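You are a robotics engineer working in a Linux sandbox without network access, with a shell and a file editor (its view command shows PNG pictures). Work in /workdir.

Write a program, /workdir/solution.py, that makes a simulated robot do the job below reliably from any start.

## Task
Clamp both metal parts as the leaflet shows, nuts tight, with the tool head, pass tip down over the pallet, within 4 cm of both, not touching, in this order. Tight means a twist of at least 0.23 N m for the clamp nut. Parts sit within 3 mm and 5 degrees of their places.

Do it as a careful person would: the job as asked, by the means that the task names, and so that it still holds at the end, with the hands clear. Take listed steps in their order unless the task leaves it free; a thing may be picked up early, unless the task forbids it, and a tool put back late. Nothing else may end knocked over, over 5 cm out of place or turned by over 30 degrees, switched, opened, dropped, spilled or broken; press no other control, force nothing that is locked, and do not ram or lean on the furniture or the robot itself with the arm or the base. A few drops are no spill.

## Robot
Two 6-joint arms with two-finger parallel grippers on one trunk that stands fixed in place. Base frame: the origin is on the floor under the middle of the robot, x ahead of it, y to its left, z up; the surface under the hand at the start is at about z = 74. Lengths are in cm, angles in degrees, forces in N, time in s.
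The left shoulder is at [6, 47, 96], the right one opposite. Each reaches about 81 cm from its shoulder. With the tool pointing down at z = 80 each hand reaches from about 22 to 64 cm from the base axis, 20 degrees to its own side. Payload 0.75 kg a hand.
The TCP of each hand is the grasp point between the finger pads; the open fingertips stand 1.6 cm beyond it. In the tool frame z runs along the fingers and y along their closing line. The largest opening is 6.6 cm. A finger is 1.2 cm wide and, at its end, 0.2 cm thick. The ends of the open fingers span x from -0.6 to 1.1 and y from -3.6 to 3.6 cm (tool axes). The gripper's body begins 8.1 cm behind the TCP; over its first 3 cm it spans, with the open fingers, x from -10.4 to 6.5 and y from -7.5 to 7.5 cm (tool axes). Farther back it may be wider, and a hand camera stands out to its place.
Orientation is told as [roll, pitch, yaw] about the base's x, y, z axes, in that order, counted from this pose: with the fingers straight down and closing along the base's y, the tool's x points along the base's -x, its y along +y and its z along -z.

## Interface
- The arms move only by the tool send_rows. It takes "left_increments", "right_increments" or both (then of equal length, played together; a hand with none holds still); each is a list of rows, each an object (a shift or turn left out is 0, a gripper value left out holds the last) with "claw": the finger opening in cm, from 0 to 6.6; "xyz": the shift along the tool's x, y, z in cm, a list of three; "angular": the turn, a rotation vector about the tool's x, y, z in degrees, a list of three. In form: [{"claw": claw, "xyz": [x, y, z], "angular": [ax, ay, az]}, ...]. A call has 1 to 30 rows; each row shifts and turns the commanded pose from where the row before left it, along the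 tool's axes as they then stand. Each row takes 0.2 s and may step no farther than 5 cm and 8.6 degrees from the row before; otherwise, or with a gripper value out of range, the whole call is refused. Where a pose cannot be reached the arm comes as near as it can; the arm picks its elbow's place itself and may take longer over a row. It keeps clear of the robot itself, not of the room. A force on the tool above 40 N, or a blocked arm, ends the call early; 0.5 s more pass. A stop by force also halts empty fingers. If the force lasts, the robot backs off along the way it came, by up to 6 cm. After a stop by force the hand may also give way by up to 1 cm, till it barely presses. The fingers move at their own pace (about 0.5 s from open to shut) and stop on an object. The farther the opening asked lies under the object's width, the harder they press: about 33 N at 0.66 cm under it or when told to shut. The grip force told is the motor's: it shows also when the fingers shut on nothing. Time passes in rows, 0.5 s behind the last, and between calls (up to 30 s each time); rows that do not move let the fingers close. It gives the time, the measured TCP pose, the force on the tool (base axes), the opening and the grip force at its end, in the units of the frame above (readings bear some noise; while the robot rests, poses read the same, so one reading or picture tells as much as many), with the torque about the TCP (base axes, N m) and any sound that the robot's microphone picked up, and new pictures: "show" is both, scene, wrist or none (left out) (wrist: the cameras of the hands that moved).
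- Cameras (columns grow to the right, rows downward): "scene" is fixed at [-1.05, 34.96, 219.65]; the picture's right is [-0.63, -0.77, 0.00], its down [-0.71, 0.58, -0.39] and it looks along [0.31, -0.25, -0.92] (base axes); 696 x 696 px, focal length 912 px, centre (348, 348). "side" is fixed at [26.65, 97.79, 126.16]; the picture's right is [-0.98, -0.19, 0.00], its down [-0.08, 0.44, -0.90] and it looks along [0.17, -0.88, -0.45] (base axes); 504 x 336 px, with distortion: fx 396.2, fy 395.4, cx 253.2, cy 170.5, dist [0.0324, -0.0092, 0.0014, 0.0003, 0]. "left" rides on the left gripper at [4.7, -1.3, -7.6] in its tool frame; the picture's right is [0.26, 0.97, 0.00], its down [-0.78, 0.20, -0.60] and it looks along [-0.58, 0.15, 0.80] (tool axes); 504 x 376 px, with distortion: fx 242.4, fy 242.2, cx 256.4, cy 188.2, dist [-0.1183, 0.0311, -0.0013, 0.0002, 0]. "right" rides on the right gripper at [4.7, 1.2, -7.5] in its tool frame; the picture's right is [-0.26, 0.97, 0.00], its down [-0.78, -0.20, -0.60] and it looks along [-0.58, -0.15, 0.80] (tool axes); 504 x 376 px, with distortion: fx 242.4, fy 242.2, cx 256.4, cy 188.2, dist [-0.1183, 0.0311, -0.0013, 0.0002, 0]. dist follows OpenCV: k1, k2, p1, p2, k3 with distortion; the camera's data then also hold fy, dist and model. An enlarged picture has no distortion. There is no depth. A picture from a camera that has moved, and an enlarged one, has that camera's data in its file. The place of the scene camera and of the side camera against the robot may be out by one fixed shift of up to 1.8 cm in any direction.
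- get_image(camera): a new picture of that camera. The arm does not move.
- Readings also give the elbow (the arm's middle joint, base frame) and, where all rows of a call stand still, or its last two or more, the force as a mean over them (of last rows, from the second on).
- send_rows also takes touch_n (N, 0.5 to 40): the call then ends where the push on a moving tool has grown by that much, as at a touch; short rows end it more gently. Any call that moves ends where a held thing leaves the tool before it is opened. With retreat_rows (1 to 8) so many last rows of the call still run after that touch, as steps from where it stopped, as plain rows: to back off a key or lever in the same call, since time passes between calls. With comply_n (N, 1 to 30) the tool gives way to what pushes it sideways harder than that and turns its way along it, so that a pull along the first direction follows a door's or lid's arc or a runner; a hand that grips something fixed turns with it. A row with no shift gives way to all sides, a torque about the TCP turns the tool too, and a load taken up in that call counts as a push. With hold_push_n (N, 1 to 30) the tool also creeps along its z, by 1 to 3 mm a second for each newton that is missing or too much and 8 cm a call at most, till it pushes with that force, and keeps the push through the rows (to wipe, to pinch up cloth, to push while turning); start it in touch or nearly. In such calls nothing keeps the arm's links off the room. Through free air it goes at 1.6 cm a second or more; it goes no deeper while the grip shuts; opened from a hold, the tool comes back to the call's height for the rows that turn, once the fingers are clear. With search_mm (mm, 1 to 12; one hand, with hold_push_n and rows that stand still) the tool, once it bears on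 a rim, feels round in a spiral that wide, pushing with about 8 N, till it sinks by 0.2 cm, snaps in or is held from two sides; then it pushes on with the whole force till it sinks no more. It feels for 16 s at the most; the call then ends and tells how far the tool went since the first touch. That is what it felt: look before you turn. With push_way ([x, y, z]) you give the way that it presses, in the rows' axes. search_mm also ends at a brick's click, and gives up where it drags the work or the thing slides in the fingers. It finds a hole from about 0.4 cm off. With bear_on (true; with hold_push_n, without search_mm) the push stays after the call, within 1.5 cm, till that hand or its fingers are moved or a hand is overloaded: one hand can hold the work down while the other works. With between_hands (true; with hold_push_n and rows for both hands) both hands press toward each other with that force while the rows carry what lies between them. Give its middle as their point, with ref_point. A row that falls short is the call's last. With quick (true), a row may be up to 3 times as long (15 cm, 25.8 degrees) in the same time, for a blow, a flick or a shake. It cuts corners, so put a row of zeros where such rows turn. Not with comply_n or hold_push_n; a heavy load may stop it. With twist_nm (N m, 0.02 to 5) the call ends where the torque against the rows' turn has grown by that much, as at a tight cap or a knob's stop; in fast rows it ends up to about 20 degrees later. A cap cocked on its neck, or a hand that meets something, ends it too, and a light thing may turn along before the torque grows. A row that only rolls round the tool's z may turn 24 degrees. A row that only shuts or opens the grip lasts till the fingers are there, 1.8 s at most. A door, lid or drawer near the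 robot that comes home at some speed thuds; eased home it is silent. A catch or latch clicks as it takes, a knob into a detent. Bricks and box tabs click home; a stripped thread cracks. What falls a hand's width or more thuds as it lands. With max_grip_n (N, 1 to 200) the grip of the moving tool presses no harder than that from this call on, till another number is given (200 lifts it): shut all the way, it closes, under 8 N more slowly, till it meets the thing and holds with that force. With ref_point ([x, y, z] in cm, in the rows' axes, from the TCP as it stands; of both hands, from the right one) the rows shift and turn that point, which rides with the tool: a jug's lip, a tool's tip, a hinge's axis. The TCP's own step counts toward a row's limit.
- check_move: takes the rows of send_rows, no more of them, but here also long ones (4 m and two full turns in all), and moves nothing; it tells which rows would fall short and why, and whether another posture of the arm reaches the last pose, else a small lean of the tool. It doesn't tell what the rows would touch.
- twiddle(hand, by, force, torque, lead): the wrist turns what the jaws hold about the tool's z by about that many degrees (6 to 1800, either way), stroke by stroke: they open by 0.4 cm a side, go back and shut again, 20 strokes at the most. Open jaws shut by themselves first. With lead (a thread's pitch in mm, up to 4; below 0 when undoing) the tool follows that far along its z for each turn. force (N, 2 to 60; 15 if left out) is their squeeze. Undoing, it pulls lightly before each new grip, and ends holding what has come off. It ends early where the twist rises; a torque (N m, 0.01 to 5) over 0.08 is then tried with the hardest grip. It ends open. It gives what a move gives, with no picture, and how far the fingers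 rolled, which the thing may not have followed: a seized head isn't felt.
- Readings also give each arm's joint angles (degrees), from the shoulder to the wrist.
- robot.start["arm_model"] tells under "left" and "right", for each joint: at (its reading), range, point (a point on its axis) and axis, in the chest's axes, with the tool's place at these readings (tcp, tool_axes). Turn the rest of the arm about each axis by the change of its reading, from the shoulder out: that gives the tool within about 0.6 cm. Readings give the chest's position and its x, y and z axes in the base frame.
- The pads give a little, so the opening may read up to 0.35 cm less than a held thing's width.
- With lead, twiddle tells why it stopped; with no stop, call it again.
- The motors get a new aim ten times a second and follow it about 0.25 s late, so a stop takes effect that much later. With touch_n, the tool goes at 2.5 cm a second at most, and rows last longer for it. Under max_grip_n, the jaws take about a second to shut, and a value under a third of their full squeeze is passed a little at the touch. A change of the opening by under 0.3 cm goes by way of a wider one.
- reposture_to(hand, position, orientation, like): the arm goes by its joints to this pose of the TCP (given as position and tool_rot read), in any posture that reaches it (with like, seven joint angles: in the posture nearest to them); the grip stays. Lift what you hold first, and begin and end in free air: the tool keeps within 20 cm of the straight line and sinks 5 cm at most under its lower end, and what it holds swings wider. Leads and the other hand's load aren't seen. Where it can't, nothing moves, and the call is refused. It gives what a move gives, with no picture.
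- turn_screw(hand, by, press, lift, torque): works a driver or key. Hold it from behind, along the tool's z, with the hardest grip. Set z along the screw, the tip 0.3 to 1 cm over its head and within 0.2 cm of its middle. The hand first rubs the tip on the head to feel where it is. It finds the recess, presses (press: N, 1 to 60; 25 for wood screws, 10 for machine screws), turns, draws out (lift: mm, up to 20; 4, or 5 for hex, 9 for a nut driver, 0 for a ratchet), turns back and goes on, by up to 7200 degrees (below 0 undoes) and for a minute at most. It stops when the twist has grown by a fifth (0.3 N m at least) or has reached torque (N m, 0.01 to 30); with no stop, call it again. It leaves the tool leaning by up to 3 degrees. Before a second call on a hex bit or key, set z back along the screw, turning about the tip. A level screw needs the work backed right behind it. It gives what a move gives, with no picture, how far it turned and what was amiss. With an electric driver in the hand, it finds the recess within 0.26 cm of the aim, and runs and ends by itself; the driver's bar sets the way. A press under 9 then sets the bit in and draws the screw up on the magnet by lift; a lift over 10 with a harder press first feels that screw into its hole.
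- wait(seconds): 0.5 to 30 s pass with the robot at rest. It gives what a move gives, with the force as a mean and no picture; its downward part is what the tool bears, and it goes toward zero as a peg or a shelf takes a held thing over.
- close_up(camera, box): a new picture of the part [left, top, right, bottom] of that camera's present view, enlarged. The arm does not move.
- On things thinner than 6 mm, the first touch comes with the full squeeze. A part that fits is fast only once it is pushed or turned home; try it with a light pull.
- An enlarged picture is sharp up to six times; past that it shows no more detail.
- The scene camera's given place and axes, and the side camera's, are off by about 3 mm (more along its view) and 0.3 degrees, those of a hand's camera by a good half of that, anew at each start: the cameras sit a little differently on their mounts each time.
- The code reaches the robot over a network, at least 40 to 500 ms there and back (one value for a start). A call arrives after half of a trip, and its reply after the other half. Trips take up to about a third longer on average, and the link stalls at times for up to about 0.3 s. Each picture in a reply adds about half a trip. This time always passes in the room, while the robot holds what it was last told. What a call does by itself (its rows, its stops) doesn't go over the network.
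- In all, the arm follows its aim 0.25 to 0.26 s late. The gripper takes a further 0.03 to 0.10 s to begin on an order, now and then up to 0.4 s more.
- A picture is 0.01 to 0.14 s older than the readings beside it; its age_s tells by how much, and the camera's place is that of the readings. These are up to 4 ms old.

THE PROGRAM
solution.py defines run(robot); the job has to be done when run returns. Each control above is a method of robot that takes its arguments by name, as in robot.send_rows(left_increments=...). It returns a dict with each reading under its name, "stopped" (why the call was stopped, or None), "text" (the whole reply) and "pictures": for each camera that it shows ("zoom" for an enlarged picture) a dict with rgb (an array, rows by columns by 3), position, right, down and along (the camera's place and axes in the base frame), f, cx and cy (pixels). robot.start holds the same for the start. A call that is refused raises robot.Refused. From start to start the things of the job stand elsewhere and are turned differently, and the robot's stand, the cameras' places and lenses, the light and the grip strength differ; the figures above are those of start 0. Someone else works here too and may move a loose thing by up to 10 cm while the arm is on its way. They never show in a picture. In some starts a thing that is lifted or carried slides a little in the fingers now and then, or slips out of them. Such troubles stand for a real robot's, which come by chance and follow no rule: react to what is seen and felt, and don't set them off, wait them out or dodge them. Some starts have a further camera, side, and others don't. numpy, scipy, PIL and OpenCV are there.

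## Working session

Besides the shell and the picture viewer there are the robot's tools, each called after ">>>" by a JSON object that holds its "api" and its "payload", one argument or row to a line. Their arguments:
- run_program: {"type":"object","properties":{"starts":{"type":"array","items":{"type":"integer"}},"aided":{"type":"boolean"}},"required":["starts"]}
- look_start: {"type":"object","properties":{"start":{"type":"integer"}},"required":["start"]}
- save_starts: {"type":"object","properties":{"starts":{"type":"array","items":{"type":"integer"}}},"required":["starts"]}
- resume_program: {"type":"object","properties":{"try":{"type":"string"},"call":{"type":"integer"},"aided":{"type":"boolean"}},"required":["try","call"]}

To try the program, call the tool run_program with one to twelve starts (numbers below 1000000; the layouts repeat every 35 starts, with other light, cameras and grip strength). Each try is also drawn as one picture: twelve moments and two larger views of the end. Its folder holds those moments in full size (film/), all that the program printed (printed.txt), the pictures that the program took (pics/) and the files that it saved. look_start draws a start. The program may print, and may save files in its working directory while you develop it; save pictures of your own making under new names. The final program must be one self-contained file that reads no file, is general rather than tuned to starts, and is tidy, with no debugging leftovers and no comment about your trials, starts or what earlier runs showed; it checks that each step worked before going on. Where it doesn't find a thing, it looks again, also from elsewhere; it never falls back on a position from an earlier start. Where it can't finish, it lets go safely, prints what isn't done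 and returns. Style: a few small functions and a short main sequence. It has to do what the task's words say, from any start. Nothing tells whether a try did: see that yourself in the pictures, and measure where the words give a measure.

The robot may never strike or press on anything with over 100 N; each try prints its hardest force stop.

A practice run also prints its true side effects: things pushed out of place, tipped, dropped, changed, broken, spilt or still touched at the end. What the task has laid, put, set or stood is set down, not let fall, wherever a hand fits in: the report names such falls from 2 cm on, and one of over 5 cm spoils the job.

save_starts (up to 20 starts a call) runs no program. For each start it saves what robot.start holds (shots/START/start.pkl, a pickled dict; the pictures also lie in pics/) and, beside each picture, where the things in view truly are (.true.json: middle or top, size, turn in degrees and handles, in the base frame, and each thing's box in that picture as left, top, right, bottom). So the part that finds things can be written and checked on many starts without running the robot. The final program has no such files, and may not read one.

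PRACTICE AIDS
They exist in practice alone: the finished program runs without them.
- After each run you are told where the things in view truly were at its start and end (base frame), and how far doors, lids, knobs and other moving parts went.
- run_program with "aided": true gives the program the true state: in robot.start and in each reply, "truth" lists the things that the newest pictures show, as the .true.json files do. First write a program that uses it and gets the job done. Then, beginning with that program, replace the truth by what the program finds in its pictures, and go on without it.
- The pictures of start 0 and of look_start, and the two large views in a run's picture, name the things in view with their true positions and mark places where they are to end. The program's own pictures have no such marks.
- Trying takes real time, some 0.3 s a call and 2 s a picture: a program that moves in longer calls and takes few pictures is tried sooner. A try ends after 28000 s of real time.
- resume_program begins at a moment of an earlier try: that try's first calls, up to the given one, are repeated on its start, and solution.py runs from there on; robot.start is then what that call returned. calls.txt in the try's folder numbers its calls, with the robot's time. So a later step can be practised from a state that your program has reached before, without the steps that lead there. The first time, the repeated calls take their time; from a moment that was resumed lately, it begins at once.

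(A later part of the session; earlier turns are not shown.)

>>> {"api": "run_program", "payload": {
  "starts": [0,2,5,9,14,17],
  "aided": true
}}

```text
start 0: the program crashed; ended at 8 s after 6 calls; force stops 0; side effects: none; picture: runs/006_start0/film.png
truly, at the start (base frame, cm): pallet middle [43.5, 5.0, 77.8], turned -90.0 degrees; dowel pin middle [42.0, 32.4, 76.1], turned 99.0 degrees; dowel pin middle [28.7, 4.3, 75.3], turned 13.0 degrees; tread insert middle [43.0, 45.6, 76.7], turned -100.0 degrees; hub blank middle [51.5, 35.2, 76.7], turned -95.0 degrees; heel post middle [55.5, 21.9, 75.3], turned 8.0 degrees; heel post middle [66.1, 32.7, 75.3], turned 14.0 degrees; long strap middle [33.6, 6.2, 74.6], turned -80.0 degrees; long strap middle [47.1, -44.3, 74.6], turned 80.0 degrees; short strap middle [31.4, -46.0, 74.6], turned 124.0 degrees; clamp nut middle [30.3, -23.1, 76.1], turned -21.0 degrees; clamp nut middle [50.6, -21.4, 76.1], turned -64.0 degrees; clamp nut middle [35.2, -17.9, 76.1], turned -130.0 degrees; tool head middle [68.9, -34.4, 76.1], turned -148.0 degrees; clamp board middle [43.5, -27.5, 77.3], turned -90.0 degrees; workpiece board middle [43.4, 39.9, 75.0], turned -95.0 degrees
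truly, at the end (base frame, cm): pallet middle [43.5, 5.0, 77.8], turned -90.0 degrees; dowel pin middle [42.0, 32.4, 76.1], turned 99.0 degrees; dowel pin middle [28.7, 4.3, 75.3], turned 13.0 degrees; tread insert middle [43.0, 45.6, 76.7], turned -100.0 degrees; hub blank middle [51.5, 35.2, 76.7], turned -95.0 degrees; heel post middle [55.5, 21.9, 75.3], turned 8.0 degrees; heel post middle [66.1, 32.7, 75.3], turned 14.0 degrees; long strap middle [33.6, 6.2, 74.6], turned -80.0 degrees; long strap middle [47.1, -44.3, 74.6], turned 80.0 degrees; short strap middle [31.4, -46.0, 74.6], turned 124.0 degrees; clamp nut middle [30.3, -23.1, 76.1], turned -21.0 degrees; clamp nut middle [50.6, -21.4, 76.1], turned -64.0 degrees; clamp nut middle [35.2, -17.9, 76.1], turned -130.0 degrees; tool head middle [68.9, -34.4, 76.1], turned -148.0 degrees; leaflet middle [73.5, 5.8, 87.3], turned -88.0 degrees; clamp board middle [43.5, -27.5, 77.3], turned -90.0 degrees
Traceback (most recent call last):
  File "solution.py", line 976, in run
    learn_hand(bench,first)
    ~~~~~~~~~~^^^^^^^^^^^^^
  File "solution.py", line 966, in learn_hand
    sightings += hand_known and sight_pallet(bench, arm) is not None
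                                ~~~~~~~~~~~~^^^^^^^^^^^^
  File "solution.py", line 930, in sight_pallet
    note('pallet', arm.side, found.support, found.count, spot(found.place) - spot(bench.pallet), turn_of(found.place @ inverse(bench.pallet)), view=view, items=[(PALLET, found.place)])
    ~~~~^^^^^^^^^^^^^^^^^^^^^^^^^^^^^^^^^^^^^^^^^^^^^^^^^^^^^^^^^^^^^^^^^^^^^^^^^^^^^^^^^^^^^^^^^^^^^^^^^^^^^^^^^^^^^^^^^^^^^^^^^^^^^^^^^^^^^^^^^^^^^^^^^^^^^^^^^^^^^^^^^^^^^^^^^^^^^^^^
  File "solution.py", line 132, in note
    pickle.dump(dict(png=cv2.imencode('.png', view.rgb)[1], f=view.f, centre=view.centre, camera=view.camera, blockers=view.blockers, items=items, words=words), open(f'dbg/{NOTES["n"]:03d}.pkl', 'wb')) if NOTES.get('keep') else None
    ~~~~~~~~~~~^^^^^^^^^^^^^^^^^^^^^^^^^^^^^^^^^^^^^^^^^^^^^^^^^^^^^^^^^^^^^^^^^^^^^^^^^^^^^^^^^^^^^^^^^^^^^^^^^^^^^^^^^^^^^^^^^^^^^^^^^^^^^^^^^^^^^^^^^^^^^^^^^^^^^^^^^^^^^^^^^^^^^^^^^^^^^^^^^^^^^^^^^^
_pickle.PicklingError: Can't pickle <class '<run_path>.Shape'>: import of module '<run_path>' failed

start 2: the program crashed; ended at 10 s after 6 calls; force stops 0; side effects: none; picture: runs/006_start2/film.png
truly, at the start (base frame, cm): pallet middle [34.0, 9.5, 77.8], turned 91.0 degrees; dowel pin middle [42.0, 41.3, 76.1], turned -121.0 degrees; dowel pin middle [54.8, 25.5, 75.3], turned -115.0 degrees; tread insert middle [56.5, 55.0, 76.3], turned 87.0 degrees; hub blank middle [40.9, 60.4, 75.9], turned 39.0 degrees; heel post middle [47.3, 44.1, 76.1], turned 159.0 degrees; heel post middle [31.0, 39.4, 76.1], turned -9.0 degrees; long strap middle [59.6, -19.8, 74.6], turned -20.0 degrees; long strap middle [28.7, -34.6, 75.1], turned 112.0 degrees; short strap middle [47.2, -4.0, 74.6], turned -34.0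 degrees; clamp nut middle [38.8, -25.5, 76.1], turned 12.0 degrees; clamp nut middle [43.3, -18.3, 76.1], turned -87.0 degrees; clamp nut middle [35.4, -36.2, 75.3], turned -68.0 degrees; tool head middle [36.6, -42.5, 76.1], turned 131.0 degrees; clamp board middle [38.5, -22.5, 77.3], turned -90.0 degrees; leaflet middle [68.0, 13.3, 87.3], turned -92.0 degrees
truly, at the end (base frame, cm): pallet middle [34.0, 9.5, 77.8], turned 91.0 degrees; dowel pin middle [42.0, 41.3, 76.1], turned -121.0 degrees; dowel pin middle [54.8, 25.5, 75.3], turned -115.0 degrees; tread insert middle [56.5, 55.0, 76.3], turned 87.0 degrees; hub blank middle [40.9, 60.4, 75.9], turned 39.0 degrees; heel post middle [47.3, 44.1, 76.1], turned 159.0 degrees; heel post middle [31.0, 39.4, 76.1], turned -9.0 degrees; long strap middle [59.6, -19.8, 74.6], turned -20.0 degrees; long strap middle [28.7, -34.6, 75.1], turned 112.0 degrees; short strap middle [47.2, -4.0, 74.6], turned -34.0 degrees; clamp nut middle [38.8, -25.5, 76.1], turned 12.0 degrees; clamp nut middle [43.3, -18.3, 76.1], turned -87.0 degrees; clamp nut middle [35.4, -36.2, 75.3], turned -68.0 degrees; tool head middle [36.6, -42.5, 76.1], turned 131.0 degrees; clamp board middle [38.5, -22.5, 77.3], turned -90.0 degrees; workpiece board middle [38.5, 42.5, 75.0], turned -90.0 degrees
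Traceback (most recent call last):
  File "solution.py", line 976, in run
    learn_hand(bench,first)
    ~~~~~~~~~~^^^^^^^^^^^^^
  File "solution.py", line 966, in learn_hand
    sightings += hand_known and sight_pallet(bench, arm) is not None
                                ~~~~~~~~~~~~^^^^^^^^^^^^
  File "solution.py", line 930, in sight_pallet
    note('pallet', arm.side, found.support, found.count, spot(found.place) - spot(bench.pallet), turn_of(found.place @ inverse(bench.pallet)), view=view, items=[(PALLET, found.place)])
    ~~~~^^^^^^^^^^^^^^^^^^^^^^^^^^^^^^^^^^^^^^^^^^^^^^^^^^^^^^^^^^^^^^^^^^^^^^^^^^^^^^^^^^^^^^^^^^^^^^^^^^^^^^^^^^^^^^^^^^^^^^^^^^^^^^^^^^^^^^^^^^^^^^^^^^^^^^^^^^^^^^^^^^^^^^^^^^^^^^^^
  File "solution.py", line 132, in note
    pickle.dump(dict(png=cv2.imencode('.png', view.rgb)[1], f=view.f, centre=view.centre, camera=view.camera, blockers=view.blockers, items=items, words=words), open(f'dbg/{NOTES["n"]:03d}.pkl', 'wb')) if NOTES.get('keep') else None
    ~~~~~~~~~~~^^^^^^^^^^^^^^^^^^^^^^^^^^^^^^^^^^^^^^^^^^^^^^^^^^^^^^^^^^^^^^^^^^^^^^^^^^^^^^^^^^^^^^^^^^^^^^^^^^^^^^^^^^^^^^^^^^^^^^^^^^^^^^^^^^^^^^^^^^^^^^^^^^^^^^^^^^^^^^^^^^^^^^^^^^^^^^^^^^^^^^^^^^
_pickle.PicklingError: Can't pickle <class '<run_path>.Shape'>: import of module '<run_path>' failed

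start 5: the program crashed; ended at 8 s after 6 calls; force stops 0; side effects: none; picture: runs/006_start5/film.png
truly, at the start (base frame, cm): pallet middle [43.5, 5.0, 77.8], turned -90.0 degrees; dowel pin middle [42.8, 48.4, 75.3], turned -80.0 degrees; dowel pin middle [54.3, 22.7, 75.3], turned -138.0 degrees; tread insert middle [41.6, 32.3, 76.7], turned 113.0 degrees; hub blank middle [59.8, 50.1, 76.4], turned -102.0 degrees; heel post middle [32.8, 41.3, 76.1], turned 90.0 degrees; heel post middle [49.7, 25.5, 75.1], turned -1.0 degrees; long strap middle [54.3, -11.9, 74.6], turned -99.0 degrees; long strap middle [47.7, -21.5, 75.8], turned 160.0 degrees; short strap middle [30.7, -22.4, 75.7], turned 148.0 degrees; clamp nut middle [35.1, -31.4, 76.1], turned 77.0 degrees; clamp nut middle [59.7, -17.9, 75.3], turned -158.0 degrees; clamp nut middle [34.3, -11.8, 75.3], turned 176.0 degrees; tool head middle [31.0, -31.0, 77.1], turned 11.0 degrees; clamp board middle [43.5, -27.5, 77.3], turned -90.0 degrees; workpiece board middle [43.5, 37.5, 75.0], turned -90.0 degrees
truly, at the end (base frame, cm): pallet middle [43.5, 5.0, 77.8], turned -90.0 degrees; dowel pin middle [42.8, 48.4, 75.3], turned -80.0 degrees; dowel pin middle [54.3, 22.7, 75.3], turned -138.0 degrees; tread insert middle [41.6, 32.3, 76.7], turned 113.0 degrees; hub blank middle [59.8, 50.1, 76.4], turned -102.0 degrees; heel post middle [32.8, 41.3, 76.1], turned 90.0 degrees; heel post middle [49.7, 25.5, 75.1], turned -1.0 degrees; long strap middle [54.3, -11.9, 74.6], turned -99.0 degrees; long strap middle [47.7, -21.5, 75.8], turned 160.0 degrees; short strap middle [30.7, -22.4, 75.7], turned 148.0 degrees; clamp nut middle [35.1, -31.4, 76.1], turned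 77.0 degrees; clamp nut middle [59.7, -17.9, 75.3], turned -158.0 degrees; clamp nut middle [34.3, -11.8, 75.3], turned 176.0 degrees; tool head middle [31.0, -31.0, 77.1], turned 11.0 degrees; leaflet middle [73.5, 5.0, 87.3], turned -90.0 degrees; clamp board middle [43.5, -27.5, 77.3], turned -90.0 degrees
Traceback (most recent call last):
  File "solution.py", line 976, in run
    learn_hand(bench,first)
    ~~~~~~~~~~^^^^^^^^^^^^^
  File "solution.py", line 966, in learn_hand
    sightings += hand_known and sight_pallet(bench, arm) is not None
                                ~~~~~~~~~~~~^^^^^^^^^^^^
  File "solution.py", line 930, in sight_pallet
    note('pallet', arm.side, found.support, found.count, spot(found.place) - spot(bench.pallet), turn_of(found.place @ inverse(bench.pallet)), view=view, items=[(PALLET, found.place)])
    ~~~~^^^^^^^^^^^^^^^^^^^^^^^^^^^^^^^^^^^^^^^^^^^^^^^^^^^^^^^^^^^^^^^^^^^^^^^^^^^^^^^^^^^^^^^^^^^^^^^^^^^^^^^^^^^^^^^^^^^^^^^^^^^^^^^^^^^^^^^^^^^^^^^^^^^^^^^^^^^^^^^^^^^^^^^^^^^^^^^^
  File "solution.py", line 132, in note
    pickle.dump(dict(png=cv2.imencode('.png', view.rgb)[1], f=view.f, centre=view.centre, camera=view.camera, blockers=view.blockers, items=items, words=words), open(f'dbg/{NOTES["n"]:03d}.pkl', 'wb')) if NOTES.get('keep') else None
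    ~~~~~~~~~~~^^^^^^^^^^^^^^^^^^^^^^^^^^^^^^^^^^^^^^^^^^^^^^^^^^^^^^^^^^^^^^^^^^^^^^^^^^^^^^^^^^^^^^^^^^^^^^^^^^^^^^^^^^^^^^^^^^^^^^^^^^^^^^^^^^^^^^^^^^^^^^^^^^^^^^^^^^^^^^^^^^^^^^^^^^^^^^^^^^^^^^^^^^
_pickle.PicklingError: Can't pickle <class '<run_path>.Shape'>: import of module '<run_path>' failed

start 9: the program crashed; ended at 8 s after 6 calls; force stops 0; side effects: none; picture: runs/006_start9/film.png
truly, at the start (base frame, cm): pallet middle [42.1, -4.9, 77.8], turned -91.0 degrees; dowel pin middle [26.6, 25.6, 74.6], turned -90.0 degrees; dowel pin middle [30.0, 8.4, 75.3], turned -29.0 degrees; tread insert middle [59.1, 36.4, 76.6], turned 159.0 degrees; hub blank middle [44.9, 39.3, 76.5], turned -104.0 degrees; heel post middle [31.8, -0.6, 75.3], turned 154.0 degrees; heel post middle [72.6, 23.5, 75.3], turned -31.0 degrees; long strap middle [59.0, -34.2, 75.4], turned -50.0 degrees; long strap middle [46.3, -34.3, 75.9], turned 109.0 degrees; short strap middle [50.1, -51.1, 75.0], turned 83.0 degrees; clamp nut middle [55.3, -24.6, 75.3], turned -85.0 degrees; clamp nut middle [35.1, -32.7, 76.1], turned -46.0 degrees; clamp nut middle [34.4, -41.3, 76.1], turned -70.0 degrees; tool head middle [61.9, -10.0, 76.1], turned 7.0 degrees; clamp board middle [44.3, -38.7, 77.3], turned -86.0 degrees; workpiece board middle [43.5, 27.5, 75.0], turned -90.0 degrees
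truly, at the end (base frame, cm): pallet middle [42.1, -4.9, 77.8], turned -91.0 degrees; dowel pin middle [26.6, 25.6, 74.6], turned -90.0 degrees; dowel pin middle [30.0, 8.4, 75.3], turned -29.0 degrees; tread insert middle [59.1, 36.4, 76.6], turned 159.0 degrees; hub blank middle [44.9, 39.3, 76.5], turned -104.0 degrees; heel post middle [31.8, -0.6, 75.3], turned 154.0 degrees; heel post middle [72.6, 23.5, 75.3], turned -31.0 degrees; long strap middle [59.0, -34.2, 75.4], turned -50.0 degrees; long strap middle [46.3, -34.3, 75.9], turned 109.0 degrees; short strap middle [50.1, -51.1, 75.0], turned 83.0 degrees; clamp nut middle [55.3, -24.6, 75.3], turned -85.0 degrees; clamp nut middle [35.1, -32.7, 76.1], turned -46.0 degrees; clamp nut middle [34.4, -41.3, 76.1], turned -70.0 degrees; tool head middle [61.9, -10.0, 76.1], turned 7.0 degrees; clamp board middle [44.3, -38.7, 77.3], turned -86.0 degrees; workpiece board middle [43.5, 27.5, 75.0], turned -90.0 degrees
Traceback (most recent call last):
  File "solution.py", line 976, in run
    learn_hand(bench,first)
    ~~~~~~~~~~^^^^^^^^^^^^^
  File "solution.py", line 966, in learn_hand
    sightings += hand_known and sight_pallet(bench, arm) is not None
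                                ~~~~~~~~~~~~^^^^^^^^^^^^
  File "solution.py", line 930, in sight_pallet
    note('pallet', arm.side, found.support, found.count, spot(found.place) - spot(bench.pallet), turn_of(found.place @ inverse(bench.pallet)), view=view, items=[(PALLET, found.place)])
    ~~~~^^^^^^^^^^^^^^^^^^^^^^^^^^^^^^^^^^^^^^^^^^^^^^^^^^^^^^^^^^^^^^^^^^^^^^^^^^^^^^^^^^^^^^^^^^^^^^^^^^^^^^^^^^^^^^^^^^^^^^^^^^^^^^^^^^^^^^^^^^^^^^^^^^^^^^^^^^^^^^^^^^^^^^^^^^^^^^^^
  File "solution.py", line 132, in note
    pickle.dump(dict(png=cv2.imencode('.png', view.rgb)[1], f=view.f, centre=view.centre, camera=view.camera, blockers=view.blockers, items=items, words=words), open(f'dbg/{NOTES["n"]:03d}.pkl', 'wb')) if NOTES.get('keep') else None
    ~~~~~~~~~~~^^^^^^^^^^^^^^^^^^^^^^^^^^^^^^^^^^^^^^^^^^^^^^^^^^^^^^^^^^^^^^^^^^^^^^^^^^^^^^^^^^^^^^^^^^^^^^^^^^^^^^^^^^^^^^^^^^^^^^^^^^^^^^^^^^^^^^^^^^^^^^^^^^^^^^^^^^^^^^^^^^^^^^^^^^^^^^^^^^^^^^^^^^
_pickle.PicklingError: Can't pickle <class '<run_path>.Shape'>: import of module '<run_path>' failed

start 14: the program crashed; ended at 7 s after 5 calls; force stops 0; side effects: none; picture: runs/006_start14/film.png
truly, at the start (base frame, cm): pallet middle [45.2, 10.2, 77.8], turned -87.0 degrees; dowel pin middle [59.2, 33.1, 75.3], turned -147.0 degrees; dowel pin middle [56.1, 19.6, 75.3], turned -90.0 degrees; tread insert middle [58.4, 40.4, 76.7], turned -174.0 degrees; hub blank middle [65.6, 51.9, 75.9], turned 129.0 degrees; heel post middle [56.5, 25.6, 75.3], turned 178.0 degrees; heel post middle [29.2, 44.9, 76.1], turned 38.0 degrees; long strap middle [30.4, 15.2, 74.6], turned 146.0 degrees; long strap middle [38.5, -32.4, 75.3], turned 120.0 degrees; short strap middle [43.0, -14.9, 75.4], turned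 -114.0 degrees; clamp nut middle [68.2, -16.0, 75.3], turned -123.0 degrees; clamp nut middle [59.7, -24.7, 75.3], turned -87.0 degrees; clamp nut middle [33.0, -4.1, 75.3], turned 56.0 degrees; tool head middle [50.8, -14.0, 76.8], turned 113.0 degrees; workpiece board middle [43.5, 42.5, 75.0], turned -90.0 degrees
truly, at the end (base frame, cm): pallet middle [45.2, 10.2, 77.8], turned -87.0 degrees; dowel pin middle [59.2, 33.1, 75.3], turned -147.0 degrees; dowel pin middle [56.1, 19.6, 75.3], turned -90.0 degrees; tread insert middle [58.4, 40.4, 76.7], turned -174.0 degrees; hub blank middle [65.6, 51.9, 75.9], turned 129.0 degrees; heel post middle [56.5, 25.6, 75.3], turned 178.0 degrees; heel post middle [29.2, 44.9, 76.1], turned 38.0 degrees; long strap middle [30.4, 15.2, 74.6], turned 146.0 degrees; long strap middle [38.5, -32.4, 75.3], turned 120.0 degrees; short strap middle [43.0, -14.9, 75.4], turned -114.0 degrees; clamp nut middle [68.2, -16.0, 75.3], turned -123.0 degrees; clamp nut middle [59.7, -24.7, 75.3], turned -87.0 degrees; clamp nut middle [33.0, -4.1, 75.3], turned 56.0 degrees; tool head middle [50.8, -14.0, 76.8], turned 113.0 degrees; leaflet middle [73.5, 10.0, 87.3], turned -90.0 degrees; workpiece board middle [43.5, 42.5, 75.0], turned -90.0 degrees
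Traceback (most recent call last):
  File "solution.py", line 976, in run
    learn_hand(bench,first)
    ~~~~~~~~~~^^^^^^^^^^^^^
  File "solution.py", line 966, in learn_hand
    sightings += hand_known and sight_pallet(bench, arm) is not None
                                ~~~~~~~~~~~~^^^^^^^^^^^^
  File "solution.py", line 930, in sight_pallet
    note('pallet', arm.side, found.support, found.count, spot(found.place) - spot(bench.pallet), turn_of(found.place @ inverse(bench.pallet)), view=view, items=[(PALLET, found.place)])
    ~~~~^^^^^^^^^^^^^^^^^^^^^^^^^^^^^^^^^^^^^^^^^^^^^^^^^^^^^^^^^^^^^^^^^^^^^^^^^^^^^^^^^^^^^^^^^^^^^^^^^^^^^^^^^^^^^^^^^^^^^^^^^^^^^^^^^^^^^^^^^^^^^^^^^^^^^^^^^^^^^^^^^^^^^^^^^^^^^^^^
  File "solution.py", line 132, in note
    pickle.dump(dict(png=cv2.imencode('.png', view.rgb)[1], f=view.f, centre=view.centre, camera=view.camera, blockers=view.blockers, items=items, words=words), open(f'dbg/{NOTES["n"]:03d}.pkl', 'wb')) if NOTES.get('keep') else None
    ~~~~~~~~~~~^^^^^^^^^^^^^^^^^^^^^^^^^^^^^^^^^^^^^^^^^^^^^^^^^^^^^^^^^^^^^^^^^^^^^^^^^^^^^^^^^^^^^^^^^^^^^^^^^^^^^^^^^^^^^^^^^^^^^^^^^^^^^^^^^^^^^^^^^^^^^^^^^^^^^^^^^^^^^^^^^^^^^^^^^^^^^^^^^^^^^^^^^^
_pickle.PicklingError: Can't pickle <class '<run_path>.Shape'>: import of module '<run_path>' failed

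start 17: the program crashed; ended at 9 s after 6 calls; force stops 0; side effects: none; picture: runs/006_start17/film.png
truly, at the start (base frame, cm): pallet middle [48.8, 1.1, 77.8], turned -85.0 degrees; dowel pin middle [62.2, 0.9, 75.3], turned -113.0 degrees; dowel pin middle [57.1, 45.6, 75.3], turned -113.0 degrees; tread insert middle [46.5, 31.0, 76.7], turned -90.0 degrees; hub blank middle [71.9, 30.6, 75.9], turned 156.0 degrees; heel post middle [38.9, 39.0, 76.1], turned 53.0 degrees; heel post middle [60.1, 32.8, 76.1], turned 119.0 degrees; long strap middle [46.0, -44.6, 75.1], turned -136.0 degrees; long strap middle [65.5, -32.0, 75.1], turned -65.0 degrees; short strap middle [37.0, -30.4, 75.8], turned -90.0 degrees; clamp nut middle [64.4, -18.2, 75.3], turned 11.0 degrees; clamp nut middle [33.5, -1.1, 75.3], turned 37.0 degrees; clamp nut middle [53.6, -36.8, 76.1], turned -5.0 degrees; tool head middle [54.6, -24.7, 77.1], turned 140.0 degrees; clamp board middle [48.5, -32.5, 77.3], turned -90.0 degrees; workpiece board middle [48.5, 32.5, 75.0], turned -90.0 degrees
truly, at the end (base frame, cm): pallet middle [48.8, 1.1, 77.8], turned -85.0 degrees; dowel pin middle [62.2, 0.9, 75.3], turned -113.0 degrees; dowel pin middle [57.1, 45.6, 75.3], turned -113.0 degrees; tread insert middle [46.5, 31.0, 76.7], turned -90.0 degrees; hub blank middle [71.9, 30.6, 75.9], turned 156.0 degrees; heel post middle [38.9, 39.0, 76.1], turned 53.0 degrees; heel post middle [60.1, 32.8, 76.1], turned 119.0 degrees; long strap middle [46.0, -44.6, 75.1], turned -136.0 degrees; long strap middle [65.5, -32.0, 75.1], turned -65.0 degrees; short strap middle [37.0, -30.4, 75.8], turned -90.0 degrees; clamp nut middle [64.4, -18.2, 75.3], turned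 11.0 degrees; clamp nut middle [33.5, -1.1, 75.3], turned 37.0 degrees; clamp nut middle [53.6, -36.8, 76.1], turned -5.0 degrees; tool head middle [54.6, -24.7, 77.1], turned 140.0 degrees; workpiece board middle [48.5, 32.5, 75.0], turned -90.0 degrees; clamp board middle [48.5, -32.5, 77.3], turned -90.0 degrees
Traceback (most recent call last):
  File "solution.py", line 976, in run
    learn_hand(bench,first)
    ~~~~~~~~~~^^^^^^^^^^^^^
  File "solution.py", line 966, in learn_hand
    sightings += hand_known and sight_pallet(bench, arm) is not None
                                ~~~~~~~~~~~~^^^^^^^^^^^^
  File "solution.py", line 930, in sight_pallet
    note('pallet', arm.side, found.support, found.count, spot(found.place) - spot(bench.pallet), turn_of(found.place @ inverse(bench.pallet)), view=view, items=[(PALLET, found.place)])
    ~~~~^^^^^^^^^^^^^^^^^^^^^^^^^^^^^^^^^^^^^^^^^^^^^^^^^^^^^^^^^^^^^^^^^^^^^^^^^^^^^^^^^^^^^^^^^^^^^^^^^^^^^^^^^^^^^^^^^^^^^^^^^^^^^^^^^^^^^^^^^^^^^^^^^^^^^^^^^^^^^^^^^^^^^^^^^^^^^^^^
  File "solution.py", line 132, in note
    pickle.dump(dict(png=cv2.imencode('.png', view.rgb)[1], f=view.f, centre=view.centre, camera=view.camera, blockers=view.blockers, items=items, words=words), open(f'dbg/{NOTES["n"]:03d}.pkl', 'wb')) if NOTES.get('keep') else None
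    ~~~~~~~~~~~^^^^^^^^^^^^^^^^^^^^^^^^^^^^^^^^^^^^^^^^^^^^^^^^^^^^^^^^^^^^^^^^^^^^^^^^^^^^^^^^^^^^^^^^^^^^^^^^^^^^^^^^^^^^^^^^^^^^^^^^^^^^^^^^^^^^^^^^^^^^^^^^^^^^^^^^^^^^^^^^^^^^^^^^^^^^^^^^^^^^^^^^^^
_pickle.PicklingError: Can't pickle <class '<run_path>.Shape'>: import of module '<run_path>' failed
```

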